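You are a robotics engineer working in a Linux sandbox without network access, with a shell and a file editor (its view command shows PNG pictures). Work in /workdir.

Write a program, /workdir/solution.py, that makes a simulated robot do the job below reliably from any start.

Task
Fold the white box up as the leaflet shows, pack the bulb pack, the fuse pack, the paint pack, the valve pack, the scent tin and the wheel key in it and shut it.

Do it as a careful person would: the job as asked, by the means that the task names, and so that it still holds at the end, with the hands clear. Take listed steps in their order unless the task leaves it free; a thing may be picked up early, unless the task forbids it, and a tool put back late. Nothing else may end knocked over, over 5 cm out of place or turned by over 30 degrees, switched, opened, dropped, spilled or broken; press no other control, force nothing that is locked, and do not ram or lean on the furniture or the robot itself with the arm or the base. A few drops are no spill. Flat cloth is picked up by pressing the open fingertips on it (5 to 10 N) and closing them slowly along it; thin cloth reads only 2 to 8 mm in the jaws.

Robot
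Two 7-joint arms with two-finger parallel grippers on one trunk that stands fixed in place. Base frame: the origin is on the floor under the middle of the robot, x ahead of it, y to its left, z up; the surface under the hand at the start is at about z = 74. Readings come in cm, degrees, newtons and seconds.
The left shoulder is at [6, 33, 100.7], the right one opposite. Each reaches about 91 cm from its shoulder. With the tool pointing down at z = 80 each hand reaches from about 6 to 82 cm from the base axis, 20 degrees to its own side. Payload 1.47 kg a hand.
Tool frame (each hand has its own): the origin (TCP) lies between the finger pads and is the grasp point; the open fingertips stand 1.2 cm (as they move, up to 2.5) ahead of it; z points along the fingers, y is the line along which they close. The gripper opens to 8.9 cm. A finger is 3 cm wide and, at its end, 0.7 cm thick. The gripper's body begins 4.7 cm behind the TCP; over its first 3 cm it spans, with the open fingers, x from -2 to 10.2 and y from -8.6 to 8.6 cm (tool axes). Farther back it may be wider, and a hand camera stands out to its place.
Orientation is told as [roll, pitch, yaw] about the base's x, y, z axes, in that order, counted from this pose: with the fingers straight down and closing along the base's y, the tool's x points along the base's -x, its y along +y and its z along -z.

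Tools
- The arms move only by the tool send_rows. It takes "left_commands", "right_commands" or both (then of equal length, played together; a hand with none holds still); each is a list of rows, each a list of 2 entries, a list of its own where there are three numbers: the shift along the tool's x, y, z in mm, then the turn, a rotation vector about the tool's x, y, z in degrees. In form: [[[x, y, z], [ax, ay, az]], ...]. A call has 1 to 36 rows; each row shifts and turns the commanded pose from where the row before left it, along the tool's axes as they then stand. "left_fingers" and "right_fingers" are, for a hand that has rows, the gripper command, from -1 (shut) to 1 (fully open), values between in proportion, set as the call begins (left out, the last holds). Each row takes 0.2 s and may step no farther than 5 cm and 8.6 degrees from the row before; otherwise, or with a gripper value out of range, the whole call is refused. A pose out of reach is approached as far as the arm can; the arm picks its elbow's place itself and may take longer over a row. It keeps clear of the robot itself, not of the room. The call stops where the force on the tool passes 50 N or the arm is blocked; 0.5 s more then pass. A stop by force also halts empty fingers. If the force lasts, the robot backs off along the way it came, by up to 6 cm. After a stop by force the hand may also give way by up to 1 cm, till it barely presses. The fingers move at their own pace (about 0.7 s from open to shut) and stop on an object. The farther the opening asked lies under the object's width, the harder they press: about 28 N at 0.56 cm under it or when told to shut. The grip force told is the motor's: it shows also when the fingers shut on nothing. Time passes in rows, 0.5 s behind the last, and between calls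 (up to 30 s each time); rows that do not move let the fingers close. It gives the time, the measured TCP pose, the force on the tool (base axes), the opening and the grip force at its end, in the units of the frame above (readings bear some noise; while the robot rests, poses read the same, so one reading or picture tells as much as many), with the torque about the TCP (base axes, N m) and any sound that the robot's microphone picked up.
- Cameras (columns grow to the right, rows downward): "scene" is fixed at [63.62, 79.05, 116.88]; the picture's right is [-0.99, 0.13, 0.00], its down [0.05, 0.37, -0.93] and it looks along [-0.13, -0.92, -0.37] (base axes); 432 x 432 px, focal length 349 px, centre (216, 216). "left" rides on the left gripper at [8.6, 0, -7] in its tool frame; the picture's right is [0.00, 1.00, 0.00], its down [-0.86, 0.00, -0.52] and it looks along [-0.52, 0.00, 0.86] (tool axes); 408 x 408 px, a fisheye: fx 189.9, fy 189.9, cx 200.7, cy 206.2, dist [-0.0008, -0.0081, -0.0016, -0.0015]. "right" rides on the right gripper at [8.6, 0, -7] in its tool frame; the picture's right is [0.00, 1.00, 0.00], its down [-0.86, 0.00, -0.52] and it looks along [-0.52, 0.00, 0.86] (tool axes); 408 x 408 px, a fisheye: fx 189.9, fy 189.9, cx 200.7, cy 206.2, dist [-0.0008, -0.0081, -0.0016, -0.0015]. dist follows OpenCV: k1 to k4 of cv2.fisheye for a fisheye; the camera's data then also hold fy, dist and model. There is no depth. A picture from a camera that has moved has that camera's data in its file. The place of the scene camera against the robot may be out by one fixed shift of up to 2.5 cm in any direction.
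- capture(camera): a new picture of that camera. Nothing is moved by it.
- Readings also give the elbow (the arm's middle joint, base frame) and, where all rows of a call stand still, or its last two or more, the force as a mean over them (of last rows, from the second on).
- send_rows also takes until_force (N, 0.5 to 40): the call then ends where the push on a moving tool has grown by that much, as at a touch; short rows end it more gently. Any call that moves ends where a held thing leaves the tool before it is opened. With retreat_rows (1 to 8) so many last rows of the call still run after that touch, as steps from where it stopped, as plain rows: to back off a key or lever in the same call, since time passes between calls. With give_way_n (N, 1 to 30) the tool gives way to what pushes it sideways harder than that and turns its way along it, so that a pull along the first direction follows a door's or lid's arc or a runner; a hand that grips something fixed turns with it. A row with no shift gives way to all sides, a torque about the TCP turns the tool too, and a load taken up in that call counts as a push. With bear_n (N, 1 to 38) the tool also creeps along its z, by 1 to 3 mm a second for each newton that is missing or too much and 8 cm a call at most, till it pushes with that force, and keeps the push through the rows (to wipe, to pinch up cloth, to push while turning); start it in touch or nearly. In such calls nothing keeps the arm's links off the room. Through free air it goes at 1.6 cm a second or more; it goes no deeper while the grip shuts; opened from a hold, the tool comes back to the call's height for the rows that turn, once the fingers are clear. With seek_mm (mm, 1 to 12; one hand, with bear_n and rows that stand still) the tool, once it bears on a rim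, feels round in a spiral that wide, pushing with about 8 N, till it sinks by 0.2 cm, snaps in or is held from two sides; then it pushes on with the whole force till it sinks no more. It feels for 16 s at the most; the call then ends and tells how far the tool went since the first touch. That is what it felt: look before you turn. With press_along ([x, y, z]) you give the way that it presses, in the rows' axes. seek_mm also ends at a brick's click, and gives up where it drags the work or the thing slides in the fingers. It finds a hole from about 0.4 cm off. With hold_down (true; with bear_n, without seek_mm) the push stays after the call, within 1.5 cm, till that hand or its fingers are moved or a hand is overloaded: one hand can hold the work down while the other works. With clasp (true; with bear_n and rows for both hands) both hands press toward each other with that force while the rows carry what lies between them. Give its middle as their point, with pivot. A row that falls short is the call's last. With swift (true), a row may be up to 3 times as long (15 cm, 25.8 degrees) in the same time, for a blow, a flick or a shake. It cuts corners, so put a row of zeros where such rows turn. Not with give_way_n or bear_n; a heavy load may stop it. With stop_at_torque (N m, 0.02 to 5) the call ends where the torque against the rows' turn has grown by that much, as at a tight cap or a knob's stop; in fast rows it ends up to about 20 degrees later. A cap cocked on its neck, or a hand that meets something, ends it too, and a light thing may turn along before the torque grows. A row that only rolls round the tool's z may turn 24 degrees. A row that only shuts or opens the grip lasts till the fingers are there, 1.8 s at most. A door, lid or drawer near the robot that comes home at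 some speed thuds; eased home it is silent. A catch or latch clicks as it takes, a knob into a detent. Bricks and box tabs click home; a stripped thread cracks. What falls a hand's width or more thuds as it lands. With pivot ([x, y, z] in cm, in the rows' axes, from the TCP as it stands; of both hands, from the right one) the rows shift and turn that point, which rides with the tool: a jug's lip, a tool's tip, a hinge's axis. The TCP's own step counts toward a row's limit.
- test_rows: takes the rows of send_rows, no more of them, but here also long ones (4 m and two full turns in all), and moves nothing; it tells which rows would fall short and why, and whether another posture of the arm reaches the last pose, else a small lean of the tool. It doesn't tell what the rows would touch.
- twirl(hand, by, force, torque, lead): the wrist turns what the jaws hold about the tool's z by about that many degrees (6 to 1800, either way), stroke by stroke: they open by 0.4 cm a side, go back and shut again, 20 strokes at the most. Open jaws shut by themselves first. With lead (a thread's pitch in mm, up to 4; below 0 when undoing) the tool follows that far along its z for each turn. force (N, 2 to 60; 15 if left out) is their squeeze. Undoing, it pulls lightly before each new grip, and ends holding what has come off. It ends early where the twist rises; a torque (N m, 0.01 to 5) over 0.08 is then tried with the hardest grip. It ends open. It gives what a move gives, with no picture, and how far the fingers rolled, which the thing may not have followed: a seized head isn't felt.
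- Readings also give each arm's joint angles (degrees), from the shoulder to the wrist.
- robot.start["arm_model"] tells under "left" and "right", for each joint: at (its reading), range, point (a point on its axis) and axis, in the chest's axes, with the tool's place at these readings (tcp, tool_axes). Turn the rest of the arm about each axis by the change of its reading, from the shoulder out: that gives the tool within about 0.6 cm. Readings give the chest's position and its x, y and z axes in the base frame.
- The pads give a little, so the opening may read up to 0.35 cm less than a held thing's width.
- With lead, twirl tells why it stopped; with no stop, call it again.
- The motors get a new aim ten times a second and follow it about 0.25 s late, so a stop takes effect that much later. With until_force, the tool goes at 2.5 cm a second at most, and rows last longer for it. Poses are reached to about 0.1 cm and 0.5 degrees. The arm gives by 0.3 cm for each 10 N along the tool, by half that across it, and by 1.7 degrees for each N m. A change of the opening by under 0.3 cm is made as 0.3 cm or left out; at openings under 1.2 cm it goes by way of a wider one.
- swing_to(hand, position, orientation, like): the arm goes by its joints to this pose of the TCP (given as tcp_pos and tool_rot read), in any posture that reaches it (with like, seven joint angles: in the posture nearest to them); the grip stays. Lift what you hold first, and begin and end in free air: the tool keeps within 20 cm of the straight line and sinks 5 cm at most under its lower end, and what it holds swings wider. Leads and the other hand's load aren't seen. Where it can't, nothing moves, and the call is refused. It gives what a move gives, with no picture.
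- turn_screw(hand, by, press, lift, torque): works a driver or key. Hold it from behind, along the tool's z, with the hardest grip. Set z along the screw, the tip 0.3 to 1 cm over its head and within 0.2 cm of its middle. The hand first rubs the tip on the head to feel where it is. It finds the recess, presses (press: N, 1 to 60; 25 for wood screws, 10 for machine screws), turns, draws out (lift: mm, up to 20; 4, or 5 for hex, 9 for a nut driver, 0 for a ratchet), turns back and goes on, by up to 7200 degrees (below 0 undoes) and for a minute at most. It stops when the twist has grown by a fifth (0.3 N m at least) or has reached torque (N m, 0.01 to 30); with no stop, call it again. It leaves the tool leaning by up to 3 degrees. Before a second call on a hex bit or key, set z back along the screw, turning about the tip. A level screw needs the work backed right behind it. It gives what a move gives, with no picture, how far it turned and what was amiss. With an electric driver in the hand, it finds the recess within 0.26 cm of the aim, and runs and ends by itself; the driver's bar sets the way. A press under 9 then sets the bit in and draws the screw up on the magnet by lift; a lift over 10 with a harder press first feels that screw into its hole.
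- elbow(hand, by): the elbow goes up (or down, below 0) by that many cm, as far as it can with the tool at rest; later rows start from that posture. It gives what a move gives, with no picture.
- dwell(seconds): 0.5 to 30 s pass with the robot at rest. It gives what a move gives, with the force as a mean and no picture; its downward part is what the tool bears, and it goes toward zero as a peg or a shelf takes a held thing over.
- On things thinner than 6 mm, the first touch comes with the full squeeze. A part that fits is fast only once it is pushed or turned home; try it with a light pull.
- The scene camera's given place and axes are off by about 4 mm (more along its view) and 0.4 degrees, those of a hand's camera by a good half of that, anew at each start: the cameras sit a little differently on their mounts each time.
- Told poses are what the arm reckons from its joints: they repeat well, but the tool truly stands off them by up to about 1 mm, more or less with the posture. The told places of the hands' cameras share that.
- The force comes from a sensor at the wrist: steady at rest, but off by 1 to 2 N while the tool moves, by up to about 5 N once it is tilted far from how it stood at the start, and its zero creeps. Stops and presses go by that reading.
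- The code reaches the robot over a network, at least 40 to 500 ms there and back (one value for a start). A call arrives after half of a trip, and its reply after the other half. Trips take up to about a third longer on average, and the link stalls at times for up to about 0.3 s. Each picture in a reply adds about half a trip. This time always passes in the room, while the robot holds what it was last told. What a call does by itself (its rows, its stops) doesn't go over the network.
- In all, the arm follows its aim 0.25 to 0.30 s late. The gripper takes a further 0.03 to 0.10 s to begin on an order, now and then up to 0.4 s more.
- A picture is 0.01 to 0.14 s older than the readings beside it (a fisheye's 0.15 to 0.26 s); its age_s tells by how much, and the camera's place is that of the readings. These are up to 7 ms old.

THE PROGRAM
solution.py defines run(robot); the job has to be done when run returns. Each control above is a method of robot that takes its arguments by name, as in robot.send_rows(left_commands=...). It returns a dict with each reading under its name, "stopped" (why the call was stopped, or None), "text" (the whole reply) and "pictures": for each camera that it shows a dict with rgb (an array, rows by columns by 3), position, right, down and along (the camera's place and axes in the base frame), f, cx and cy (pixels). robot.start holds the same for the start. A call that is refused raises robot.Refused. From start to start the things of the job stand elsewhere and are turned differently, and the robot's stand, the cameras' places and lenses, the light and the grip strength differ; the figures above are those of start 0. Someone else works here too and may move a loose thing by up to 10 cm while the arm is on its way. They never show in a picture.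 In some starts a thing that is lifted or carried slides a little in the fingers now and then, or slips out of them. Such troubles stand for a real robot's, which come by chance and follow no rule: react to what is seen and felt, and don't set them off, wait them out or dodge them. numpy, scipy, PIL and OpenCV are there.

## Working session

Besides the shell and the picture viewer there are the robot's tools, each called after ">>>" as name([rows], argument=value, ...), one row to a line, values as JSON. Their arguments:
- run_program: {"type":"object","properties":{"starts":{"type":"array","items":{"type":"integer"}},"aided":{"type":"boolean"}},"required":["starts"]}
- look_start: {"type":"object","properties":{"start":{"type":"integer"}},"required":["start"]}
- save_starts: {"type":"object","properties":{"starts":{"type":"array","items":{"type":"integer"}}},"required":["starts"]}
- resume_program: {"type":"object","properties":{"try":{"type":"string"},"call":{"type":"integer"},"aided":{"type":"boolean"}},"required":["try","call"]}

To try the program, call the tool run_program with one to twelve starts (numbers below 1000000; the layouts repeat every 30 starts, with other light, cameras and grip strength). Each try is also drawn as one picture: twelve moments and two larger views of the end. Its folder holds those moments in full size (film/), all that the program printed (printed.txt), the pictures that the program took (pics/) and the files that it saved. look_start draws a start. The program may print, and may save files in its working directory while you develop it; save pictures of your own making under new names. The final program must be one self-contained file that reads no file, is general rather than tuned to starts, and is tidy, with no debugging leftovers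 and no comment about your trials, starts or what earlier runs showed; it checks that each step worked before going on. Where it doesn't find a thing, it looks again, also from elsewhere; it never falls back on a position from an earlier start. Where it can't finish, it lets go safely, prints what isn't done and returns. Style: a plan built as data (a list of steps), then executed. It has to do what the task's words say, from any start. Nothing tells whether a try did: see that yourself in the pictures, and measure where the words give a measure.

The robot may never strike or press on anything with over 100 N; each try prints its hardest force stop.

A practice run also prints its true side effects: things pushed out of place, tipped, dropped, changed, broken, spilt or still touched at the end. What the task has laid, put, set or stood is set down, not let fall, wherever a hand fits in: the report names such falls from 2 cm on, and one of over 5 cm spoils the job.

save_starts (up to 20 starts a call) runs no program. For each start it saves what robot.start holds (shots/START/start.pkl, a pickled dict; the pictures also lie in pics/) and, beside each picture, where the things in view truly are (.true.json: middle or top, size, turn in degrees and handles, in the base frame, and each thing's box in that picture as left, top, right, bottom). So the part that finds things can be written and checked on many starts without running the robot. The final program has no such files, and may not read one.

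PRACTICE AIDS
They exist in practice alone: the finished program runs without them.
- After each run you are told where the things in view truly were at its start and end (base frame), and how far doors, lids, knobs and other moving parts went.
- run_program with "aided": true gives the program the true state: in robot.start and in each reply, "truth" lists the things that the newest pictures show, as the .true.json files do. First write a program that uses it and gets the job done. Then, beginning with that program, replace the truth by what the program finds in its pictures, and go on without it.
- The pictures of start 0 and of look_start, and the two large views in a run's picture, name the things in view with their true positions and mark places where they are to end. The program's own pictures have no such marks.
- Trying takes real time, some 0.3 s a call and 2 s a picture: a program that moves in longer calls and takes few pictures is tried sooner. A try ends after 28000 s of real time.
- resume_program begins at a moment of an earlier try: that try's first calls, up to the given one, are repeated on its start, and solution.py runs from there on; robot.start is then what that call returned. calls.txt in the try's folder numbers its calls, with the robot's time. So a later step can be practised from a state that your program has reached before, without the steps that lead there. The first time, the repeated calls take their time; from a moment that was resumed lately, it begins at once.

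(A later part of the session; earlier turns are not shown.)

```bash
cd /workdir && cat > lib.py <<'E'
import numpy as np, cv2, pickle
from scipy.spatial.transform import Rotation as Rot
np.set_printoptions(precision=2, suppress=True, linewidth=200)
X, Y, Z = np.eye(3)
DOWN = np.diag([-1.0, 1.0, -1.0])
SHOULDER = {'left': np.array([6.0, 33.0, 100.7]), 'right': np.array([6.0, -33.0, 100.7])}
SIGN = {'left': 1, 'right': -1}
def vec(*a): return np.array(a, float)
def unit(a): return np.asarray(a, float) / np.linalg.norm(a)
def rot(axis, deg): return Rot.from_rotvec(unit(axis) * np.radians(deg)).as_matrix()
def heading(deg): return vec(np.cos(np.radians(deg)), np.sin(np.radians(deg)), 0)
def bearing(v): return np.degrees(np.arctan2(v[1], v[0]))
def turn(Ra, Rb): return np.degrees(Rot.from_matrix(Ra.T @ Rb).as_rotvec())
def ahead(gap): return np.sqrt(30.25 - (gap / 2 - 0.895) ** 2) - 2.95
def tool(cam, toward=0, lean=0):
    x = heading(cam)
    return rot(heading(toward + 90), lean) @ np.c_[x, np.cross(-Z, x), -Z]
def split(hand, p, R):
    up = -R[:, 2]; axis = np.cross(Z, up); n = np.linalg.norm(axis)
    swing = axis / n * np.arctan2(n, up[2]) if n > 1e-9 else np.zeros(3)
    cam = bearing(Rot.from_rotvec(-swing).apply(R[:, 0]))
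    back = bearing(SHOULDER[hand] - (p - 20 * R[:, 2]))
    return swing, back + SIGN[hand] * ((SIGN[hand] * (cam - back)) % 360)
def between(hand, a, b, step, ang):
    (sa, ta), (sb, tb) = split(hand, *a), split(hand, *b)
    if np.linalg.norm(turn(a[1], b[1])) < 20: tb = ta + (tb - ta + 180) % 360 - 180
    n = max(np.linalg.norm(b[0] - a[0]) / step, (np.degrees(np.linalg.norm(sb - sa)) + abs(tb - ta)) / ang)
    return n, lambda t: (a[0] + (b[0] - a[0]) * t, Rot.from_rotvec(sa + (sb - sa) * t).as_matrix() @ tool(ta + (tb - ta) * t))
def tail(r):
    L = r['text'].split('\n'); i = [k for k, l in enumerate(L) if l.startswith('chest axes')]
    return ' / '.join(L[i[0] + 1:]) if i else ''
class Rig:
    def __init__(s, robot):
        s.r = robot; s.last = robot.start; s.log = []; s.n = 0
        s.aim = {h: s.pose(h) for h in SIGN}; s.gap = {h: None for h in SIGN}; s.T = {}
        s.T.update(truth(robot.start))
    def pose(s, h):
        return vec(*s.last[h + '_tcp_pos']), Rot.from_euler('xyz', s.last[h + '_tool_rot'], degrees=True).as_matrix() @ DOWN
    def force(s, h): return vec(*s.last[h + '_contact_force'])
    def move(s, ways, gap=None, step=4.0, ang=8.0, still=0, **kw):
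        cur = {h: s.aim[h] for h in ways}; seq = {h: [] for h in ways}
        for i in range(max(len(w) for w in ways.values())):
            legs = {h: between(h, cur[h], w[min(i, len(w) - 1)] if w else cur[h], step, ang) for h, w in ways.items()}
            k = max(1, int(np.ceil(max(n for n, _ in legs.values()) - 1e-6)))
            for h, (_, f) in legs.items():
                seq[h] += [f(j / k) for j in range(1, k + 1)]; cur[h] = seq[h][-1]
        for h in ways: seq[h] = (seq[h] or [cur[h]]) + [cur[h]] * still
        N = len(next(iter(seq.values())))
        for a in range(0, N, 36):
            args = dict(kw)
            for h in ways:
                p, R = s.aim[h]; rows = []
                for q, Q in seq[h][a:a + 36]:
                    rows.append([(R.T @ (q - p) * 10).tolist(), turn(R, Q).tolist()]); p, R = q, Q
                args[h + '_commands'] = rows
                if gap is not None: args[h + '_fingers'] = float(np.clip(gap / 4.44 - 1, -1, 1))
                s.aim[h] = (p, R)
            s.last = s.r.send_rows(**args); s.n += 1
            msg = tail(s.last)
            s.log.append(({h: s.aim[h] for h in SIGN}, {k: v for k, v in s.last.items() if k not in ('pictures', 'text', 'truth')}, kw, msg))
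            if msg and not ('until_force' in kw and 'as much as was asked' in msg and '/' not in msg): print('   !!', s.n, msg[:300])
            if msg and not s.last['stopped'] and ('short' in msg or 'reach' in msg):
                raise RuntimeError('short')
            if s.last['stopped'] or any(k in kw for k in ('bear_n', 'give_way_n')):
                for h in ways: s.aim[h] = s.pose(h)
                if s.last['stopped']: break
        return s.last
    def go(s, h, *way, **kw): return s.move({h: list(way)}, **kw)
    def rise(s, h, dz, **kw): return s.go(h, (s.aim[h][0] + Z * dz, s.aim[h][1]), **kw)
    def look(s, cam):
        r = s.r.capture(camera=cam); s.n += 1; s.capr = r; s.T.update(truth(r))
        return r['pictures'][cam]
    def show(s, tag, *hands):
        L = s.last
        print(f"[{s.n} {tag}] t={L['t']:.0f}", ' | '.join(f"{h[0]} p{L[h+'_tcp_pos']} F{L[h+'_contact_force']} g{L[h+'_finger_gap']}/{L[h+'_grip_force']}" for h in hands), 'STOP ' + str(L['stopped']) if L['stopped'] else '')
    def see(s, tag, cam='scene'):
        s.look(cam); print(f'[{s.n} {tag}]', angles(s.capr))
    def bear(s, h, N, rounds=3):
        for _ in range(rounds):
            e = s.force(h) - Z * N
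            if np.linalg.norm(e) < 0.15 * N + 1: break
            p, R = s.aim[h]; r = unit((p - SHOULDER[h]) * vec(1, 1, 0))
            d = e * vec(0.035, 0.035, 0.05) + 0.02 * (r * e[2] + Z * (r @ e))
            s.go(h, (p + d, R), step=0.5)
    def dump(s): pickle.dump(s.log, open('log.pkl', 'wb'))
class Frame:
    """a: away from the robot, v: toward the lid"""
    def __init__(s, centre, lid):
        v = heading(lid); s.side = 1 if v[1] > 0 else -1
        s.c = vec(centre[0], centre[1], 74.0); s.B = np.c_[s.side * np.cross(v, Z), v, Z]
        s.L, s.F = ('left', 'right')[::s.side]
    def at(s, p, R, off=(0, 0, 2.48)):
        return s.c + s.B @ (vec(*p) - R @ vec(*off)), s.B @ R @ np.diag([1.0, s.side, 1.0])
    def loc(s, pose, off=(0, 0, 2.48)):
        return s.B.T @ (pose[0] + pose[1] @ (vec(*off) * vec(1, s.side, 1)) - s.c)
SHORT={'inner wall':'IW','wall top':'WT','front wall':'FW','left front ear':'LFE','left back ear':'LBE','left lid wing':'LW','right front ear':'RFE','right back ear':'RBE','right lid wing':'RW','left side':'LS','right side':'RS','lid flap':'FL','lid':'LID','back wall':'BW'}
def truth(r): return {t['name']: t for t in r.get('truth', [])}
def angles(r):
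    T = truth(r); b = T.get('white box')
    return (f"box{b['centre']} y{b['yaw']} t{b['tilt']} " if b else '') + ' '.join(f"{v}={T['white box '+k]['now']:.0f}" for k, v in SHORT.items() if 'white box ' + k in T)
def true_frame(g):
    b = g.T['white box']; return Frame(b['centre'], b['yaw'] + 90)
def lowest(R):
    return (1.48 * np.clip(-R[2, 0] * 20, -1, 1), 0.52 * np.clip(-R[2, 1] * 20, -1, 1), 2.48)
def press(g, b, h, a, v, R, N, z=0.3, above=7):
    off = lowest(R)
    g.go(h, b.at((a, v, z + above), R, off), b.at((a, v, z + 0.4), R, off), gap=0)
    g.go(h, b.at((a, v, z - 0.05), R, off), step=0.3)
    g.bear(h, N, 4)
def release(g, h, dz=8):
    p, R = g.pose(h); g.go(h, (p + Z * 0.1, R), (p + Z * dz, R))
def park(g, b, h):
    g.go(h, (vec(45, 32 * SIGN[h], 98), tool(180)))
def drag(g, b, goal, N=10):
    spots = {b.F: (0, -6), b.L: (0, 21)}; R = tool(180)
    for h, (a, v) in spots.items(): g.go(h, b.at((a, v, 15), R), gap=0)
    for h, (a, v) in spots.items(): press(g, b, h, a, v, R, N)
    g.show('drag', b.F, b.L)
    pre = {h: g.aim[h][0] - g.pose(h)[0] for h in spots}
    g.move({h: [(goal.at((a, v, 0.3), R)[0] + pre[h], goal.at((a, v, 0.3), R)[1])] for h, (a, v) in spots.items()}, step=1.0, ang=2.5, still=2)
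    g.show('dragged', b.F, b.L)
    g.move({h: [(g.pose(h)[0] + Z * 0.1, g.pose(h)[1]), (g.pose(h)[0] + Z * 10, g.pose(h)[1])] for h in spots})
E
cat > f1.py <<'E'
def run(robot):
    g = Rig(robot)
    try: main(g)
    finally: g.dump()
def main(g):
    EDGE=41
    b = true_frame(g); goal = Frame((EDGE+7.7,-9),90)
    for k in range(2):
        drag(g,b,goal); g.see('dragged',b.F); b = true_frame(g)
        if np.linalg.norm(b.c-goal.c)<0.7: break
    # clamp far side
    g.go(b.L,b.at((-18,8,14),tool(180)))
    press(g,b,b.F,13.4,-1,tool(0),20); g.show('clamp',b.F)
    R=tool(180,180,30); off=(-1.48,0,0.0); H=vec(10.16,3,0.15); L=25.1
    g.go(b.L,b.at((-18,3,4),R,off),b.at((-16.5,3,-0.5),R,off),b.at((-14.95,3,-0.2),R,off)); g.show('under',b.L)
    last=0
    for a in (5,15,30,45,58):
        g.go(b.L,*[b.at(H+(L-0.1)*vec(-np.cos(t),0,np.sin(t)),R,off) for t in np.radians(np.linspace(last,a,6)[1:])],step=1.5); last=a
        g.show('raise %d'%a,b.L,b.F); g.see(a)
    g.go(b.L,*[b.at(H+(L+0.1)*vec(-np.cos(t),0,np.sin(t)),R,off) for t in np.radians(np.linspace(last,20,8)[1:])],step=1.5); g.see('back')
    g.go(b.F,b.at((13,-1,1.5),tool(0)),b.at((13,-1,2.5),tool(0)),b.at((13,-1,5),tool(0)),step=0.4)
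    g.go(b.L,*[b.at(H+(L+0.1)*vec(-np.cos(t),0,np.sin(t)),R,off) for t in np.radians(np.linspace(20,-1,8)[1:])],step=1.5); g.see('down',b.F)
E
cat lib.py f1.py > solution.py
```

```text
(no output)
```

>>> run_program(starts=[28], aided=true)

```text
start 28: the program ran to its end; ended at 64 s after 45 calls; force stops 0; side effects: none; picture: runs/014_start28/film.png
truly, at the start (base frame, cm): white box middle [57.4, -12.4, 74.1], turned 5.0 degrees; bulb pack middle [68.1, -48.5, 75.7], turned -125.0 degrees; white box inside top [57.4, -12.2, 74.3], turned 5.0 degrees; fuse pack middle [79.0, -26.8, 75.0], turned -150.0 degrees; paint pack middle [61.0, -44.0, 75.3], turned 77.0 degrees; valve pack middle [66.8, 36.3, 75.1], turned 30.0 degrees; scent tin middle [54.1, 28.3, 75.3], turned -149.0 degrees; wheel key middle [69.3, 25.7, 75.8], turned 4.0 degrees; white box left front ear middle [45.8, -24.2, 74.1], turned to -0.0 degrees (shut 90.0, open 0.0); white box front wall middle [58.3, -23.0, 74.1], turned to -0.0 degrees (shut 90.0, open 0.0); white box left side middle [44.8, -13.5, 74.1], turned to 0.0 degrees (shut 90.0, open 0.0); white box wall top middle [58.5, -25.7, 74.1], turned to -0.0 degrees (shut 90.0, open 0.0); white box inner wall middle [58.8, -28.4, 74.1], turned to -0.0 degrees (shut 90.0, open 0.0); white box left lid wing middle [44.0, 7.4, 74.1], turned to 0.0 degrees (shut 90.0, open 0.0); white box lid flap middle [54.7, 17.7, 74.1], turned to 0.0 degrees (shut 90.0, open 0.0); white box lid middle [55.5, 8.1, 74.1], turned to 0.0 degrees (shut 90.0, open 0.0)
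truly, at the end (base frame, cm): white box middle [52.6, -9.0, 74.2], turned 2.0 degrees; bulb pack middle [68.1, -48.5, 75.7], turned -125.0 degrees; white box inside top [52.6, -8.8, 74.3], turned 2.0 degrees; fuse pack middle [79.0, -26.8, 75.0], turned -150.0 degrees; paint pack middle [61.0, -44.0, 75.3], turned 77.0 degrees; valve pack middle [66.8, 36.3, 75.1], turned 30.0 degrees; scent tin middle [54.1, 28.3, 75.3], turned -149.0 degrees; wheel key middle [69.3, 25.7, 75.8], turned 4.0 degrees; white box right side middle [65.0, -8.5, 75.0], turned to 19.6 degrees (shut 90.0, open 0.0); white box left side middle [40.0, -9.5, 74.2], turned to 1.0 degrees (shut 90.0, open 0.0); white box left back ear middle [39.6, 1.0, 74.2], turned to 0.8 degrees (shut 90.0, open 0.0); white box right front ear middle [65.4, -19.2, 75.0], turned to 1.1 degrees (shut 90.0, open 0.0); white box right back ear middle [64.5, 2.1, 75.0], turned to 0.1 degrees (shut 90.0, open 0.0); white box front wall middle [53.0, -19.5, 74.2], turned to 0.2 degrees (shut 90.0, open 0.0); white box left front ear middle [40.5, -20.2, 74.3], turned to 1.3 degrees (shut 90.0, open 0.0); white box back wall middle [52.1, 1.6, 74.2], turned to 0.2 degrees (shut 90.0, open 0.0)
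truly, parts that move: white box left front ear turns from 90 (shut) to 0 (open) degrees: -0 at the start, -0 to 1.3 on the way, 1.3 at the end; white box front wall turns from 90 (shut) to 0 (open) degrees: -0 at the start, -0 to 2.4 on the way, 0.2 at the end; white box left side turns from 90 (shut) to 0 (open) degrees: 0 at the start, 0 to 5.4 on the way, 1 at the end; white box wall top turns from 90 (shut) to 0 (open) degrees: -0 at the start, -0 to -0 on the way, 0 at the end; white box inner wall turns from 90 (shut) to 0 (open) degrees: -0 at the start, -0 to -0 on the way, 0 at the end; white box left lid wing turns from 90 (shut) to 0 (open) degrees: 0 at the start, 0 to 0 on the way, 0 at the end; white box lid flap turns from 90 (shut) to 0 (open) degrees: 0 at the start, 0 to 0 on the way, 0 at the end; white box lid turns from 90 (shut) to 0 (open) degrees: 0 at the start, 0 to 0 on the way, 0 at the end
[10 drag] t=14 r p[57.88, -18.34, 76.66] F[-0.7, -1.1, 10.2] g0.0/14.2 | l p[55.52, 8.51, 76.71] F[0.6, 0.1, 8.5] g0.0/14.2 
[11 dragged] t=17 r p[48.85, -15.17, 76.67] F[3.4, -1.3, 8.6] g0.0/14.1 | l p[48.86, 11.99, 76.7] F[2.0, -0.7, 8.0] g0.0/13.5 
[13 dragged] box[50.5, -9.4, 74.2] y2.0 t0 IW=0 WT=0 FW=0 LFE=0 LW=0 FL=0 LID=0 BW=-0
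[21 drag] t=28 r p[50.7, -15.42, 76.67] F[0.3, -0.6, 9.2] g0.0/14.3 | l p[49.72, 11.61, 76.7] F[-1.8, 0.8, 8.7] g0.0/14.2 
[22 dragged] t=30 r p[48.85, -15.04, 76.66] F[2.8, -1.5, 6.8] g0.0/14.0 | l p[48.81, 12.0, 76.71] F[1.5, -0.3, 5.5] g0.0/14.4 
[24 dragged] box[49.2, -9.1, 74.2] y1.0 t0 IW=0 WT=0 FW=0 LW=0 RW=0 FL=0 LID=0 BW=-0
[29 clamp] t=43 r p[62.56, -9.85, 76.63] F[0.0, -0.6, 17.9] g0.0/14.5 
[30 under] t=45 l p[32.86, -6.44, 73.1] F[0.1, 0.1, -0.1] g0.0/16.2 
[31 raise 5] t=47 l p[32.99, -6.39, 75.6] F[-1.8, -0.6, -0.8] g0.0/14.2 | r p[62.57, -9.85, 76.63] F[0.4, -0.4, 17.7] g0.0/14.2 
[32 5] box[49.3, -9.1, 75.1] y1.0 t5 FW=1 LFE=0 LBE=0 RFE=0 RBE=0 LS=1 RS=5 BW=2
[33 raise 15] t=48 l p[33.76, -6.34, 79.84] F[-1.4, 0.5, -1.0] g0.0/13.7 | r p[62.57, -9.85, 76.64] F[0.6, -0.3, 17.9] g0.0/13.3 
[34 15] box[49.6, -9.1, 76.7] y1.0 t15 FW=1 LFE=0 LBE=0 RFE=0 RBE=0 LS=3 RS=14 BW=4
[35 raise 30] t=50 l p[36.28, -6.34, 85.95] F[-1.5, -0.4, -1.1] g0.0/13.9 | r p[62.58, -9.85, 76.65] F[0.7, -0.4, 17.9] g0.0/13.6 
[36 30] box[50.5, -9.1, 79.2] y1.0 t30 FW=1 LFE=0 LBE=0 RFE=0 RBE=0 LS=4 RS=29 BW=8
[37 raise 45] t=52 l p[40.33, -6.28, 91.18] F[-1.8, -0.3, -0.8] g0.0/14.1 | r p[62.57, -9.85, 76.65] F[0.5, -0.4, 18.1] g0.0/13.6 
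[38 45] box[52.1, -9.1, 81.3] y1.0 t44 FW=1 LFE=0 LBE=0 RFE=0 RBE=0 LS=5 RS=44 BW=14
[39 raise 58] t=54 l p[44.62, -6.24, 94.65] F[-2.6, -1.6, -0.9] g0.0/16.5 | r p[62.57, -9.85, 76.89] F[-0.9, -1.9, 22.6] g0.0/13.8 
[40 58] box[53.8, -9.3, 83.0] y4.0 t57 FW=2 LFE=0 LBE=0 RFE=2 RBE=0 LS=5 RS=55 BW=15
[42 back] box[49.8, -9.0, 77.6] y1.0 t20 FW=2 LFE=0 LBE=0 RFE=1 RBE=0 LS=2 RS=20 BW=5
[45 down] box[52.6, -9.0, 74.2] y2.0 t0 FW=0 LFE=1 LBE=1 RFE=1 RBE=0 LS=1 RS=20 BW=0
```

View /workdir/runs/014_start28/film.png

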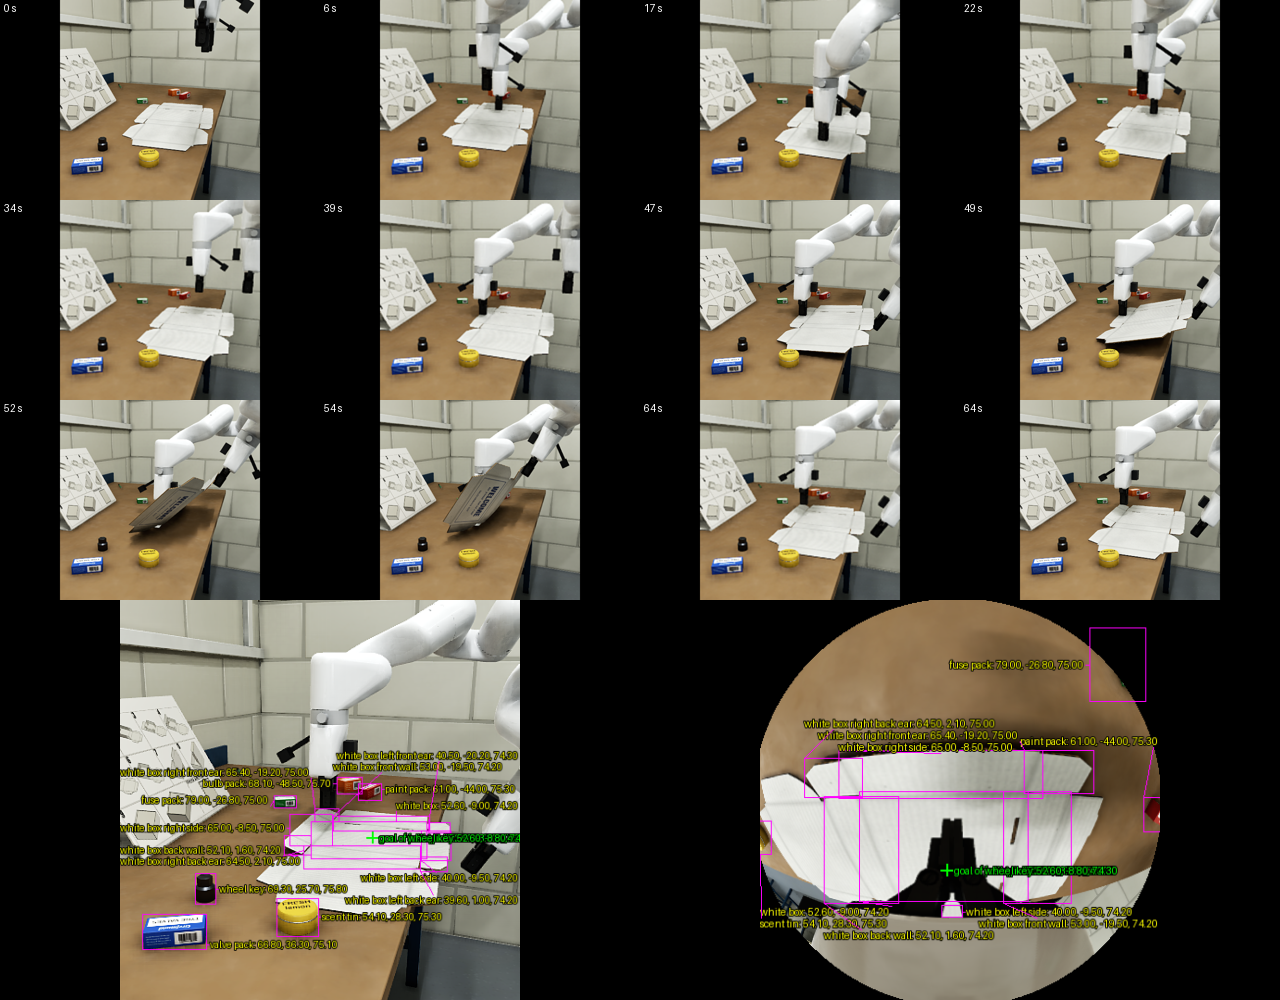

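```bash
cd /workdir && cat >> lib.py <<'E'
def arc(H, o, w, L, s, par, t0, t1, by=6):
    e = lambda t: o * np.cos(np.radians(t)) + w * np.sin(np.radians(t))
    n = max(1, int(np.ceil(abs(t1 - t0) / by)))
    return [H + L * e(t) + 0.15 * e(t - 90) - s * e(max(t, par)) for t in np.linspace(t0, t1, n + 1)]
E
cat > f2.py <<'E'
def run(robot):
    g = Rig(robot)
    try: main(g)
    finally: g.dump()
def main(g):
    b = true_frame(g)
    g.go(b.L,b.at((-18,8,14),tool(180)))
    press(g,b,b.F,0,0,tool(0,-70,20),25); g.show('hold',b.F)
    h=b.L; R=tool(180,180,30); off=(-1.48,0,2.48); H=vec(-10.16,0,0.15); o=-X
    g.go(h,b.at((-17,0,4),R,off),b.at((-15,0,-2.0),R,off)); g.show('under',h); F0=g.force(h)
    last=-5
    for a in (5,10,15,20,30,45,60,75,90,75,65,55,45,75,90,105,120,130,120,110,100,90,80):
        g.go(h,*[b.at(p,R,off) for p in arc(H,o,Z,4.8,2.0 if a<40 else 1.3,60,last,a)[1:]],still=2); last=a
        F=-b.B.T@(g.force(h)-F0); p=b.loc(g.pose(h),off)-H
        g.look(h); t=g.T['white box left side']['now']; c=p if t>60 else 4.8*vec(-np.cos(np.radians(t)),0,np.sin(np.radians(t)))
        print(g.n,a,'true %.1f'%t,'tip %.1f'%(np.degrees(np.arctan2(p[2],-p[0]))-np.degrees(0.15/np.hypot(p[0],p[2]))*-1),'F',F,'M %.1f'%(-c[0]*F[2]+c[2]*F[0]), g.T['white box']['centre'],g.T['white box']['yaw'])
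    g.go(h,b.at((-17,0,4),R,off))
    for k in range(3):
        g.look(h); print(g.T['white box left side']['now']); g.r.dwell(seconds=10)
    g.look(h); print(g.T['white box left side']['now'])
E
cat lib.py f2.py > solution.py
```

```text
(no output)
```

>>> resume_program(try="014_start28", call=24, aided=true)

```text
start 28: the program ran to its end; ended at 118 s after 60 calls; force stops 0; side effects: ws kit is still touched; picture: runs/015_start28/film.png
truly, at the start (base frame, cm): white box middle [57.4, -12.4, 74.1], turned 5.0 degrees; bulb pack middle [68.1, -48.5, 75.7], turned -125.0 degrees; white box inside top [57.4, -12.2, 74.3], turned 5.0 degrees; fuse pack middle [79.0, -26.8, 75.0], turned -150.0 degrees; paint pack middle [61.0, -44.0, 75.3], turned 77.0 degrees; valve pack middle [66.8, 36.3, 75.1], turned 30.0 degrees; scent tin middle [54.1, 28.3, 75.3], turned -149.0 degrees; wheel key middle [69.3, 25.7, 75.8], turned 4.0 degrees; white box left front ear middle [45.8, -24.2, 74.1], turned to -0.0 degrees (shut 90.0, open 0.0); white box front wall middle [58.3, -23.0, 74.1], turned to -0.0 degrees (shut 90.0, open 0.0); white box left side middle [44.8, -13.5, 74.1], turned to 0.0 degrees (shut 90.0, open 0.0); white box wall top middle [58.5, -25.7, 74.1], turned to -0.0 degrees (shut 90.0, open 0.0); white box inner wall middle [58.8, -28.4, 74.1], turned to -0.0 degrees (shut 90.0, open 0.0); white box left lid wing middle [44.0, 7.4, 74.1], turned to 0.0 degrees (shut 90.0, open 0.0); white box lid flap middle [54.7, 17.7, 74.1], turned to 0.0 degrees (shut 90.0, open 0.0); white box lid middle [55.5, 8.1, 74.1], turned to 0.0 degrees (shut 90.0, open 0.0)
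truly, at the end (base frame, cm): white box middle [49.3, -9.1, 74.1], turned 1.0 degrees; bulb pack middle [68.1, -48.5, 75.7], turned -125.0 degrees; white box inside top [49.3, -8.9, 74.3], turned 1.0 degrees; fuse pack middle [79.0, -26.8, 75.0], turned -150.0 degrees; paint pack middle [61.0, -44.0, 75.3], turned 77.0 degrees; valve pack middle [66.8, 36.3, 75.1], turned 30.0 degrees; scent tin middle [54.1, 28.3, 75.3], turned -149.0 degrees; wheel key middle [69.3, 25.7, 75.8], turned 4.0 degrees; white box left side middle [38.2, -9.3, 76.4], turned to 65.8 degrees (shut 90.0, open 0.0); white box front wall middle [49.5, -19.7, 74.1], turned to -0.0 degrees (shut 90.0, open 0.0); white box back wall middle [49.1, 1.5, 74.1], turned to 0.0 degrees (shut 90.0, open 0.0); white box wall top middle [49.5, -22.4, 74.1], turned to -0.0 degrees (shut 90.0, open 0.0); white box left back ear middle [38.0, 1.2, 76.3], turned to 0.0 degrees (shut 90.0, open 0.0); white box right side middle [61.9, -8.9, 74.2], turned to 0.0 degrees (shut 90.0, open 0.0); white box left front ear middle [38.4, -20.0, 76.3], turned to 0.0 degrees (shut 90.0, open 0.0); white box inner wall middle [49.6, -25.1, 74.1], turned to -0.0 degrees (shut 90.0, open 0.0)
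truly, parts that move: white box left front ear turns from 90 (shut) to 0 (open) degrees: -0 at the start, -0 to -0 on the way, 0 at the end; white box front wall turns from 90 (shut) to 0 (open) degrees: -0 at the start, -0 to -0 on the way, -0 at the end; white box left side turns from 90 (shut) to 0 (open) degrees: 0 at the start, 0 to 125.2 on the way, 65.8 at the end; white box wall top turns from 90 (shut) to 0 (open) degrees: -0 at the start, -0 to -0 on the way, -0 at the end; white box inner wall turns from 90 (shut) to 0 (open) degrees: -0 at the start, -0 to -0 on the way, -0 at the end; white box left lid wing turns from 90 (shut) to 0 (open) degrees: 0 at the start, 0 to 0 on the way, 0 at the end; white box lid flap turns from 90 (shut) to 0 (open) degrees: 0 at the start, 0 to 0 on the way, 0 at the end; white box lid turns from 90 (shut) to 0 (open) degrees: 0 at the start, 0 to 0 on the way, 0 at the end
[5 hold] t=43 r p[48.01, -9.54, 76.65] F[-3.0, -0.5, 25.8] g0.0/16.0 
[6 under] t=45 l p[31.74, -9.48, 73.38] F[-0.2, -0.3, 0.1] g0.0/16.5 
8 5 true 3.2 tip -18.8 F [1.01 0.28 1.2 ] M 6.0 [49.2, -9.1, 74.1] 1.0
10 10 true 6.7 tip -15.0 F [ 2.29 -0.74  2.4 ] M 12.7 [49.2, -9.1, 74.1] 1.0
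12 15 true 10.6 tip -10.3 F [ 2.6  -0.15  3.3 ] M 17.9 [49.2, -9.1, 74.1] 1.0
14 20 true 14.2 tip -5.6 F [2.91 0.45 4.4 ] M 23.9 [49.2, -9.1, 74.1] 1.0
16 30 true 23.8 tip 7.0 F [ 4.09 -0.47  3.7 ] M 24.2 [49.2, -9.1, 74.1] 1.0
18 45 true 40.4 tip 34.5 F [ 3.88 -0.97  2.3 ] M 20.5 [49.2, -9.1, 74.1] 1.0
20 60 true 56.9 tip 56.6 F [ 3.88 -0.97  1.3 ] M 19.0 [49.2, -9.1, 74.1] 1.0
22 75 true 69.7 tip 70.6 F [ 5.27 -1.89  0.5 ] M 17.7 [49.3, -9.1, 74.1] 1.0
24 90 true 84.4 tip 86.3 F [ 4.48 -1.28  0.2 ] M 15.5 [49.3, -9.1, 74.1] 1.0
26 75 true 72.4 tip 73.7 F [ 2.19 -0.64  2.4 ] M 9.8 [49.3, -9.1, 74.1] 1.0
28 65 true 63.7 tip 64.7 F [1.1  0.08 0.7 ] M 4.5 [49.3, -9.1, 74.1] 1.0
30 55 true 53.7 tip 52.2 F [ 0.29 -0.41  0.6 ] M 2.8 [49.3, -9.1, 74.1] 1.0
32 45 true 43.9 tip 38.9 F [ 0.09 -0.4   0.7 ] M 2.7 [49.3, -9.1, 74.1] 1.0
34 75 true 71.5 tip 72.9 F [ 2.99 -0.85  1.4 ] M 11.5 [49.3, -9.1, 74.1] 1.0
36 90 true 85.4 tip 87.4 F [ 4.37 -1.68 -0.4 ] M 15.1 [49.3, -9.1, 74.1] 1.0
38 105 true 100.0 tip 102.1 F [ 3.88 -0.97 -0.6 ] M 13.8 [49.3, -9.1, 74.1] 1.0
40 120 true 115.0 tip 117.1 F [ 3.68 -0.96 -1.7 ] M 14.4 [49.3, -9.1, 74.1] 1.0
42 130 true 125.2 tip 127.5 F [ 2.78 -1.25 -2.  ] M 12.3 [49.3, -9.1, 74.1] 1.0
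44 120 true 116.0 tip 118.5 F [ 1.3   0.18 -2.2 ] M 7.6 [49.3, -9.1, 74.1] 1.0
46 110 true 106.0 tip 108.4 F [ 2.2  -0.14 -0.2 ] M 7.5 [49.3, -9.1, 74.1] 1.0
48 100 true 97.6 tip 99.2 F [ 1.38 -1.02 -0.4 ] M 4.9 [49.3, -9.1, 74.1] 1.0
50 90 true 88.0 tip 90.1 F [ 1.1  -0.12  0.7 ] M 3.9 [49.3, -9.1, 74.1] 1.0
52 80 true 78.3 tip 80.5 F [ 0.89 -0.52  0.3 ] M 3.3 [49.3, -9.1, 74.1] 1.0
65.9
65.9
65.9
65.8
```

```bash
cd /workdir && cat > f3.py <<'E'
def run(robot):
    g = Rig(robot)
    try: main(g)
    finally: g.dump()
def main(g):
    b = true_frame(g)
    g.go(b.L,b.at((-18,8,14),tool(180)))
    press(g,b,b.F,3,0,tool(0,-50,20),25); g.show('hold',b.F)
    h=b.L; R=tool(180,180,30); off=(-1.48,0,2.48); H=vec(-10.16,0,0.15); o=-X
    g.go(h,b.at((-17,0,4),R,off),b.at((-15,0,-2.0),R,off)); g.show('under',h); F0=g.force(h)
    last=-5
    for a,wait in ((90,0),(90,20),(90,0),(90,0),(125,0),(125,20),(150,0),(165,0),(178,0),(185,0),(185,20)):
        g.go(h,*[b.at(p,R,off) for p in arc(H,o,Z,4.8,1.5,60,last,a)[1:]],still=1)
        F=-b.B.T@(g.force(h)-F0); g.look(h); t=g.T['white box left side']['now']
        if wait: g.last=g.r.dwell(seconds=wait)
        F2=-b.B.T@(g.force(h)-F0)
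        last=a*0.35-10
        g.go(h,*[b.at(p,R,off) for p in arc(H,o,Z,4.8,1.5,60,a,last)[1:]],still=2)
        g.look(h); print(g.n,a,wait,'true %.1f'%t,F,F2,'rest',g.T['white box left side']['now'],g.T['white box']['centre'])
    g.go(h,b.at((-17,0,4),R,off))
    g.r.dwell(seconds=30); g.look(h); print(g.T['white box left side']['now'])
    release(g,b.F)
E
cat lib.py f3.py > solution.py
```

```text
(no output)
```

>>> resume_program(try="014_start28", call=24, aided=true)

```text
start 28: the program ran to its end; ended at 241 s after 57 calls; force stops 0; side effects: none; picture: runs/016_start28/film.png
truly, at the start (base frame, cm): white box middle [57.4, -12.4, 74.1], turned 5.0 degrees; bulb pack middle [68.1, -48.5, 75.7], turned -125.0 degrees; white box inside top [57.4, -12.2, 74.3], turned 5.0 degrees; fuse pack middle [79.0, -26.8, 75.0], turned -150.0 degrees; paint pack middle [61.0, -44.0, 75.3], turned 77.0 degrees; valve pack middle [66.8, 36.3, 75.1], turned 30.0 degrees; scent tin middle [54.1, 28.3, 75.3], turned -149.0 degrees; wheel key middle [69.3, 25.7, 75.8], turned 4.0 degrees; white box left front ear middle [45.8, -24.2, 74.1], turned to -0.0 degrees (shut 90.0, open 0.0); white box front wall middle [58.3, -23.0, 74.1], turned to -0.0 degrees (shut 90.0, open 0.0); white box left side middle [44.8, -13.5, 74.1], turned to 0.0 degrees (shut 90.0, open 0.0); white box wall top middle [58.5, -25.7, 74.1], turned to -0.0 degrees (shut 90.0, open 0.0); white box inner wall middle [58.8, -28.4, 74.1], turned to -0.0 degrees (shut 90.0, open 0.0); white box left lid wing middle [44.0, 7.4, 74.1], turned to 0.0 degrees (shut 90.0, open 0.0); white box lid flap middle [54.7, 17.7, 74.1], turned to 0.0 degrees (shut 90.0, open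 0.0); white box lid middle [55.5, 8.1, 74.1], turned to 0.0 degrees (shut 90.0, open 0.0)
truly, at the end (base frame, cm): white box middle [49.4, -9.3, 74.2], turned 2.0 degrees; bulb pack middle [68.1, -48.5, 75.7], turned -125.0 degrees; white box inside top [49.4, -9.2, 74.3], turned 2.0 degrees; fuse pack middle [79.0, -26.8, 75.0], turned -150.0 degrees; paint pack middle [61.0, -44.0, 75.3], turned 77.0 degrees; valve pack middle [66.8, 36.3, 75.1], turned 30.0 degrees; scent tin middle [54.1, 28.3, 75.3], turned -149.0 degrees; wheel key middle [69.3, 25.7, 75.8], turned 4.0 degrees; white box left side middle [39.3, -9.7, 76.6], turned to 89.8 degrees (shut 90.0, open 0.0); white box left back ear middle [37.9, 0.6, 76.5], turned to -23.4 degrees (shut 90.0, open 0.0); white box left front ear middle [38.5, -20.2, 76.5], turned to -23.4 degrees (shut 90.0, open 0.0); white box right side middle [62.0, -8.9, 74.2], turned to 0.0 degrees (shut 90.0, open 0.0); white box front wall middle [49.8, -19.9, 74.2], turned to 0.0 degrees (shut 90.0, open 0.0); white box back wall middle [49.1, 1.2, 74.1], turned to -0.0 degrees (shut 90.0, open 0.0); white box wall top middle [49.9, -22.6, 74.2], turned to -0.0 degrees (shut 90.0, open 0.0); white box right front ear middle [62.4, -19.6, 74.2], turned to 0.0 degrees (shut 90.0, open 0.0)
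truly, parts that move: white box left front ear turns from 90 (shut) to 0 (open) degrees: -0 at the start, -43.9 to -0 on the way, -23.4 at the end; white box front wall turns from 90 (shut) to 0 (open) degrees: -0 at the start, -0 to -0 on the way, 0 at the end; white box left side turns from 90 (shut) to 0 (open) degrees: 0 at the start, 0 to 150.3 on the way, 89.8 at the end; white box wall top turns from 90 (shut) to 0 (open) degrees: -0 at the start, -0 to -0 on the way, -0 at the end; white box inner wall turns from 90 (shut) to 0 (open) degrees: -0 at the start, -0 to -0 on the way, 0 at the end; white box left lid wing turns from 90 (shut) to 0 (open) degrees: 0 at the start, 0 to 0 on the way, 0 at the end; white box lid flap turns from 90 (shut) to 0 (open) degrees: 0 at the start, 0 to 0 on the way, 0 at the end; white box lid turns from 90 (shut) to 0 (open) degrees: 0 at the start, 0 to 0 on the way, 0 at the end
[5 hold] t=43 r p[51.25, -9.31, 76.79] F[-1.4, -0.7, 23.9] g0.0/13.8 
[6 under] t=45 l p[31.68, -9.48, 73.4] F[-0.2, -0.4, 0.1] g0.0/16.3 
10 90 0 true 83.7 [ 4.78 -1.18  0.  ] [ 4.78 -1.18  0.  ] rest 41.2 [49.2, -9.1, 74.1]
14 90 20 true 84.8 [ 4.57 -1.68 -0.9 ] [ 3.77 -1.57 -0.9 ] rest 49.2 [49.3, -9.1, 74.1]
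18 90 0 true 86.0 [ 4.   -0.27  0.3 ] [ 4.   -0.27  0.3 ] rest 49.3 [49.3, -9.1, 74.1]
22 90 0 true 84.7 [ 3.9  -0.27 -0.1 ] [ 3.9  -0.27 -0.1 ] rest 49.3 [49.3, -9.1, 74.1]
26 125 0 true 120.1 [ 3.28 -1.36 -1.9 ] [ 3.28 -1.36 -1.9 ] rest 61.7 [49.3, -9.1, 74.1]
30 125 20 true 121.2 [ 3.18 -1.06 -2.3 ] [ 2.69 -0.65 -1.9 ] rest 71.9 [49.3, -9.1, 74.1]
34 150 0 true 140.5 [ 6.13 -3.81 -9.3 ] [ 6.13 -3.81 -9.3 ] rest 77.7 [49.3, -9.1, 74.1]
38 165 0 true 147.6 [ 10.58  -6.99 -17.3 ] [ 10.58  -6.99 -17.3 ] rest 82.8 [49.3, -9.1, 74.1]
42 178 0 true 150.0 [ 14.08 -12.75 -30.3 ] [ 14.08 -12.75 -30.3 ] rest 86.4 [49.3, -9.1, 74.1]
46 185 0 true 150.3 [ 15.63 -15.58 -37.1 ] [ 15.63 -15.58 -37.1 ] rest 88.2 [49.4, -9.2, 74.1]
50 185 20 true 150.3 [ 15.72 -15.98 -37.3 ] [ 12.5  -11.52 -34.3 ] rest 89.8 [49.6, -9.3, 74.1]
89.8
```

```bash
cd /workdir && cat > steps.py <<'E'
FLAT = (-1.48, 0, 2.48)
def align(g, edge, y):
    b = true_frame(g); goal = Frame((edge + 6.7, y), 90 * b.side)
    for k in range(3):
        if np.linalg.norm(b.c - goal.c) < 0.5 and abs(turn(b.B, goal.B)[2]) < 1.5: break
        la, lb = bearing(b.B[:, 1]), bearing(goal.B[:, 1])
        drag(g, b, Frame(goal.c + 0.2 * (goal.c - b.c), lb + 0.3 * (lb - la))); g.see('dragged', b.F); b = true_frame(g)
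    return b
def tip_up(g, b, clamp, lifter, hinge, width, v, vl, reach):
    g.go(lifter, b.at((-reach - 3, vl, 14), tool(180)))
    press(g, b, clamp, hinge + width - 1.7, v, tool(0), 18)
    R = tool(180, 180, 30); H = vec(hinge, vl, 0.15); L = hinge + reach
    P = lambda t: b.at(H + L * vec(-np.cos(np.radians(t)), 0, np.sin(np.radians(t))) - 2.5 * vec(-0.5, 0, 0.866), R, FLAT)
    g.go(lifter, b.at((-reach - 2, vl, 3), R, FLAT), b.at((-reach - 1, vl, -2.6), R, FLAT), P(-1))
    g.go(lifter, *[P(t) for t in np.linspace(2, 47, 12)], step=2.0, still=20); g.show('tipped', clamp, lifter)
    g.go(lifter, *[P(t) for t in np.linspace(43, -1, 11)], b.at((-reach - 2, vl, -2.6), R, FLAT), b.at((-reach - 3, vl, 10), R, FLAT), step=3.0)
    p, Q = g.pose(clamp); g.go(clamp, (p + Z * 0.1, Q), (p + Z * 1.6, Q), step=0.3); g.rise(clamp, 8)
def crease(g, b, h, R, H, o, L, s, par, t0, top, limit, wait, squeeze=0.0):
    F0 = g.force(h)
    way = []
    for t in np.arange(t0, 125.1, (125 - t0) / 20):
        way.append(arc(H, o, Z, L, s(t), par, t, t)[0] - o * squeeze * np.clip((70 - t) / 40, 0, 1))
    g.go(h, *[b.at(p, R, FLAT) for p in way])
    t = 125
    while True:
        d = b.loc(g.pose(h), FLAT) - H; got = np.degrees(np.arctan2(d[2], d @ o)) + 2.5; F = np.linalg.norm(g.force(h) - F0)
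        if got >= top - 2 or F > limit or t > top + 15: break
        t += min(8, top - got + 1); g.go(h, b.at(arc(H, o, Z, L, s(t), par, t, t)[0], R, FLAT))
    print('   crease', g.n, 'aim %.0f got %.0f F %.1f' % (t, got, F))
    g.last = g.r.dwell(seconds=wait); g.n += 1
    g.go(h, *[b.at(p, R, FLAT) for p in arc(H, o, Z, L, s(90), par, t, 60, by=12)[1:]], b.at(H + o * 4 + Z * 11, R, FLAT))
def far_side(g, b):
    press(g, b, b.L, 0, 1, tool(180, 120, 20), 25)
    h = b.F; R = tool(0, -90, 10); H = vec(10.16, 0, 0.15)
    g.go(h, b.at((16, 0, 8), R, FLAT), b.at((16, 0, 0.4), R, FLAT), b.at((14.3, 0, 0.4), R, FLAT))
    crease(g, b, h, R, H, X, 4.8, lambda t: 1.3, 90, 19, 140, 10, 20, 0.45)
    g.see('far side', h); release(g, b.L, 12)
def near_side(g, b):
    h = b.L; R = tool(180, 180, 30); H = vec(-10.16, 0, 0.15)
    g.go(h, b.at((-17, 0, 10), R, FLAT))
    press(g, b, b.F, 1, -1, tool(0, -70, 20), 25)
    g.go(h, b.at((-17, 0, 4), R, FLAT), b.at((-15, 0, -2.0), R, FLAT))
    crease(g, b, h, R, H, -X, 4.8, lambda t: np.interp(t, (20, 50), (2.0, 1.3)), 60, -5, 140, 10, 20)
    g.see('near side', h)
def ear(g, b, h, sa, sv, top=145, wait=5):
    R = tool(0, 90 * sv, 12); H = vec(sa * 10.45, sv * 7.83, 2.0)
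    def P(t, z=0):
        e = sv * Y * np.cos(np.radians(t)) - sa * X * np.sin(np.radians(t)); n = sa * X * np.cos(np.radians(t)) + sv * Y * np.sin(np.radians(t))
        c = H + Z * z + 3.6 * e + n * (0.15 + 1.48 * abs(n[0]) + 0.7 * abs(n[1]))
        c[0] -= sa * 0.6 * np.clip(t / 40, 0, 1) * np.clip((130 - t) / 40, 0, 1)
        return b.at(c, R)
    g.go(h, P(-40, 7), P(-40), gap=0)
    g.go(h, *[P(t) for t in np.linspace(-30, top, 18)], still=int(wait * 5)); g.show('ear', h); g.see('ear', h)
    g.go(h, *[P(t) for t in np.linspace(top - 15, 55, 6)], P(55, 8)); g.see('ear free', h)
def run(robot):
    g = Rig(robot)
    try: main(g)
    finally: g.dump()
E
cat > f4.py <<'E'
def main(g):
    b = align(g, 41, -9)
    tip_up(g, b, b.F, b.L, 10.16, 4.8, -1, 3, 14.95); g.see('tip', b.F); b = true_frame(g)
    g.go(b.F, b.at((16,-8,12),tool(0)))
    far_side(g, b); b = true_frame(g)
    near_side(g, b)
    g.go(b.L, b.at((-12,14,14),tool(0,90,12)))
    ear(g,b,b.L,-1,1); ear(g,b,b.L,1,1)
    release(g,b.F,12); g.go(b.F, b.at((0,-14,14),tool(0)))
    press(g, b, b.L, 0, 2, tool(0, 90, 20), 25)
    ear(g,b,b.F,1,-1); ear(g,b,b.F,-1,-1)
    g.go(b.F, b.at((0,-18,14),tool(0)))
    release(g,b.L,12); g.see('end'); g.see('end',b.F)
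E
cat lib.py steps.py f4.py > solution.py
```

```text
(no output)
```

>>> run_program(starts=[28], aided=true)

```text
start 28: the program ran to its end; ended at 223 s after 97 calls; force stops 1, the hardest at 50 N; side effects: none; picture: runs/017_start28/film.png
truly, at the start (base frame, cm): white box middle [57.4, -12.4, 74.1], turned 5.0 degrees; bulb pack middle [68.1, -48.5, 75.7], turned -125.0 degrees; white box inside top [57.4, -12.2, 74.3], turned 5.0 degrees; fuse pack middle [79.0, -26.8, 75.0], turned -150.0 degrees; paint pack middle [61.0, -44.0, 75.3], turned 77.0 degrees; valve pack middle [66.8, 36.3, 75.1], turned 30.0 degrees; scent tin middle [54.1, 28.3, 75.3], turned -149.0 degrees; wheel key middle [69.3, 25.7, 75.8], turned 4.0 degrees; white box left front ear middle [45.8, -24.2, 74.1], turned to -0.0 degrees (shut 90.0, open 0.0); white box front wall middle [58.3, -23.0, 74.1], turned to -0.0 degrees (shut 90.0, open 0.0); white box left side middle [44.8, -13.5, 74.1], turned to 0.0 degrees (shut 90.0, open 0.0); white box wall top middle [58.5, -25.7, 74.1], turned to -0.0 degrees (shut 90.0, open 0.0); white box inner wall middle [58.8, -28.4, 74.1], turned to -0.0 degrees (shut 90.0, open 0.0); white box left lid wing middle [44.0, 7.4, 74.1], turned to 0.0 degrees (shut 90.0, open 0.0); white box lid flap middle [54.7, 17.7, 74.1], turned to 0.0 degrees (shut 90.0, open 0.0); white box lid middle [55.5, 8.1, 74.1], turned to 0.0 degrees (shut 90.0, open 0.0)
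truly, at the end (base frame, cm): white box middle [56.0, -7.5, 74.2], turned 7.0 degrees; bulb pack middle [68.1, -48.5, 75.7], turned -125.0 degrees; white box inside top [56.0, -7.4, 74.3], turned 7.0 degrees; fuse pack middle [79.0, -26.8, 75.0], turned -150.0 degrees; paint pack middle [61.0, -44.0, 75.3], turned 77.0 degrees; valve pack middle [66.8, 36.3, 75.1], turned 30.0 degrees; scent tin middle [54.1, 28.3, 75.3], turned -149.0 degrees; wheel key middle [69.3, 25.7, 75.8], turned 4.0 degrees; white box inner wall middle [57.9, -23.4, 74.2], turned to -0.0 degrees (shut 90.0, open 0.0); white box back wall middle [54.8, 3.0, 74.2], turned to 0.0 degrees (shut 90.0, open 0.0); white box wall top middle [57.6, -20.8, 74.2], turned to -0.0 degrees (shut 90.0, open 0.0); white box front wall middle [57.3, -18.0, 74.2], turned to 0.6 degrees (shut 90.0, open 0.0); white box right side middle [68.4, -6.1, 74.9], turned to 17.6 degrees (shut 90.0, open 0.0); white box left side middle [43.6, -9.0, 74.2], turned to 0.0 degrees (shut 90.0, open 0.0); white box right back ear middle [67.2, 4.4, 74.9], turned to 0.1 degrees (shut 90.0, open 0.0); white box left back ear middle [42.4, 1.4, 74.2], turned to 0.0 degrees (shut 90.0, open 0.0)
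truly, parts that move: white box left front ear turns from 90 (shut) to 0 (open) degrees: -0 at the start, -0 to -0 on the way, 0 at the end; white box front wall turns from 90 (shut) to 0 (open) degrees: -0 at the start, -0 to 2.1 on the way, 0.6 at the end; white box left side turns from 90 (shut) to 0 (open) degrees: 0 at the start, -2.1 to 5.7 on the way, 0 at the end; white box wall top turns from 90 (shut) to 0 (open) degrees: -0 at the start, -0 to -0 on the way, -0 at the end; white box inner wall turns from 90 (shut) to 0 (open) degrees: -0 at the start, -0 to -0 on the way, -0 at the end; white box left lid wing turns from 90 (shut) to 0 (open) degrees: 0 at the start, 0 to 0.1 on the way, 0 at the end; white box lid flap turns from 90 (shut) to 0 (open) degrees: 0 at the start, 0 to 0 on the way, 0 at the end; white box lid turns from 90 (shut) to 0 (open) degrees: 0 at the start, 0 to 0 on the way, 0 at the end
!! 59 stops so far: 2, the hardest at 50 N
   crease 59 aim 140 got 141 F 7.4
   !! 61 stops so far: 2, the hardest at 50 N
[62 near side] box[56.2, -7.6, 74.1] y7.0 t0 IW=-0 WT=-0 FW=1 LFE=0 RFE=0 LS=0 RS=18 BW=0
   !! 63 stops so far: 2, the hardest at 50 N
   !! 64 stops so far: 2, the hardest at 50 N
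   !! 65 stops so far: 2, the hardest at 50 N
   !! 66 stops so far: 2, the hardest at 50 N
[66 ear] t=164 l p[48.49, -2.01, 78.41] F[-0.4, 0.2, 0.1] g0.0/16.1 
[67 ear] box[56.2, -7.6, 74.1] y7.0 t0 IW=-0 WT=-0 FW=1 LFE=0 LBE=0 LS=0 RS=18 BW=0
   !! 68 stops so far: 2, the hardest at 50 N
[69 ear free] box[56.2, -7.6, 74.1] y7.0 t0 IW=-0 WT=-0 FW=1 LBE=0 LW=0 LS=0 RS=18 BW=0
   !! 70 stops so far: 2, the hardest at 50 N
   !! 71 stops so far: 2, the hardest at 50 N
   !! 72 stops so far: 2, the hardest at 50 N
[72 ear] t=179 l p[62.33, -0.27, 78.44] F[-0.3, 0.2, 0.0] g0.0/16.5 
[73 ear] box[56.2, -7.6, 74.1] y7.0 t0 IW=-0 WT=-0 FW=1 RBE=0 RW=1 LS=0 RS=18 BW=0
   !! 74 stops so far: 2, the hardest at 50 N
[75 ear free] box[56.2, -7.6, 74.1] y7.0 t0 IW=-0 WT=-0 FW=1 LFE=0 RBE=0 LS=0 RS=18 BW=0
   !! 76 stops so far: 2, the hardest at 50 N
   !! 77 stops so far: 2, the hardest at 50 N
   !! 78 stops so far: 2, the hardest at 50 N
   !! 79 stops so far: 2, the hardest at 50 N
   !! 80 stops so far: 2, the hardest at 50 N
   !! 81 stops so far: 2, the hardest at 50 N
   !! 82 stops so far: 2, the hardest at 50 N
   !! 83 stops so far: 2, the hardest at 50 N
   !! 84 stops so far: 2, the hardest at 50 N
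[84 ear] t=202 r p[63.84, -13.12, 78.47] F[0.2, -0.2, 0.1] g0.0/16.3 
[85 ear] box[56.1, -7.6, 74.1] y7.0 t0 IW=-0 WT=-0 FW=1 RFE=0 RBE=0 LS=0 RS=18 BW=0
   !! 86 stops so far: 2, the hardest at 50 N
[87 ear free] box[56.1, -7.6, 74.1] y7.0 t0 WT=-0 FW=1 LBE=0 RFE=0 RBE=0 LS=0 RS=18 BW=0
   !! 88 stops so far: 2, the hardest at 50 N
   !! 89 stops so far: 2, the hardest at 50 N
   !! 90 stops so far: 2, the hardest at 50 N
[90 ear] t=217 r p[50.07, -14.84, 78.53] F[0.3, -0.1, 0.0] g0.0/16.5 
[91 ear] box[56.1, -7.6, 74.1] y7.0 t0 IW=-0 WT=-0 FW=1 LFE=0 RBE=0 LS=0 RS=18 BW=0
   !! 92 stops so far: 2, the hardest at 50 N
[93 ear free] box[56.1, -7.6, 74.1] y7.0 t0 WT=-0 FW=1 LFE=0 LBE=0 RBE=0 LS=0 RS=18 BW=0
   !! 94 stops so far: 2, the hardest at 50 N
   !! 95 stops so far: 2, the hardest at 50 N
[96 end] box[56.0, -7.5, 74.2] y7.0 t0 IW=-0 WT=-0 FW=1 LBE=0 RBE=0 LS=0 RS=18 BW=0
[97 end] box[56.0, -7.5, 74.2] y7.0 t0 IW=-0 WT=-0 FW=1 LBE=0 RBE=0 LS=0 RS=18 BW=0
```

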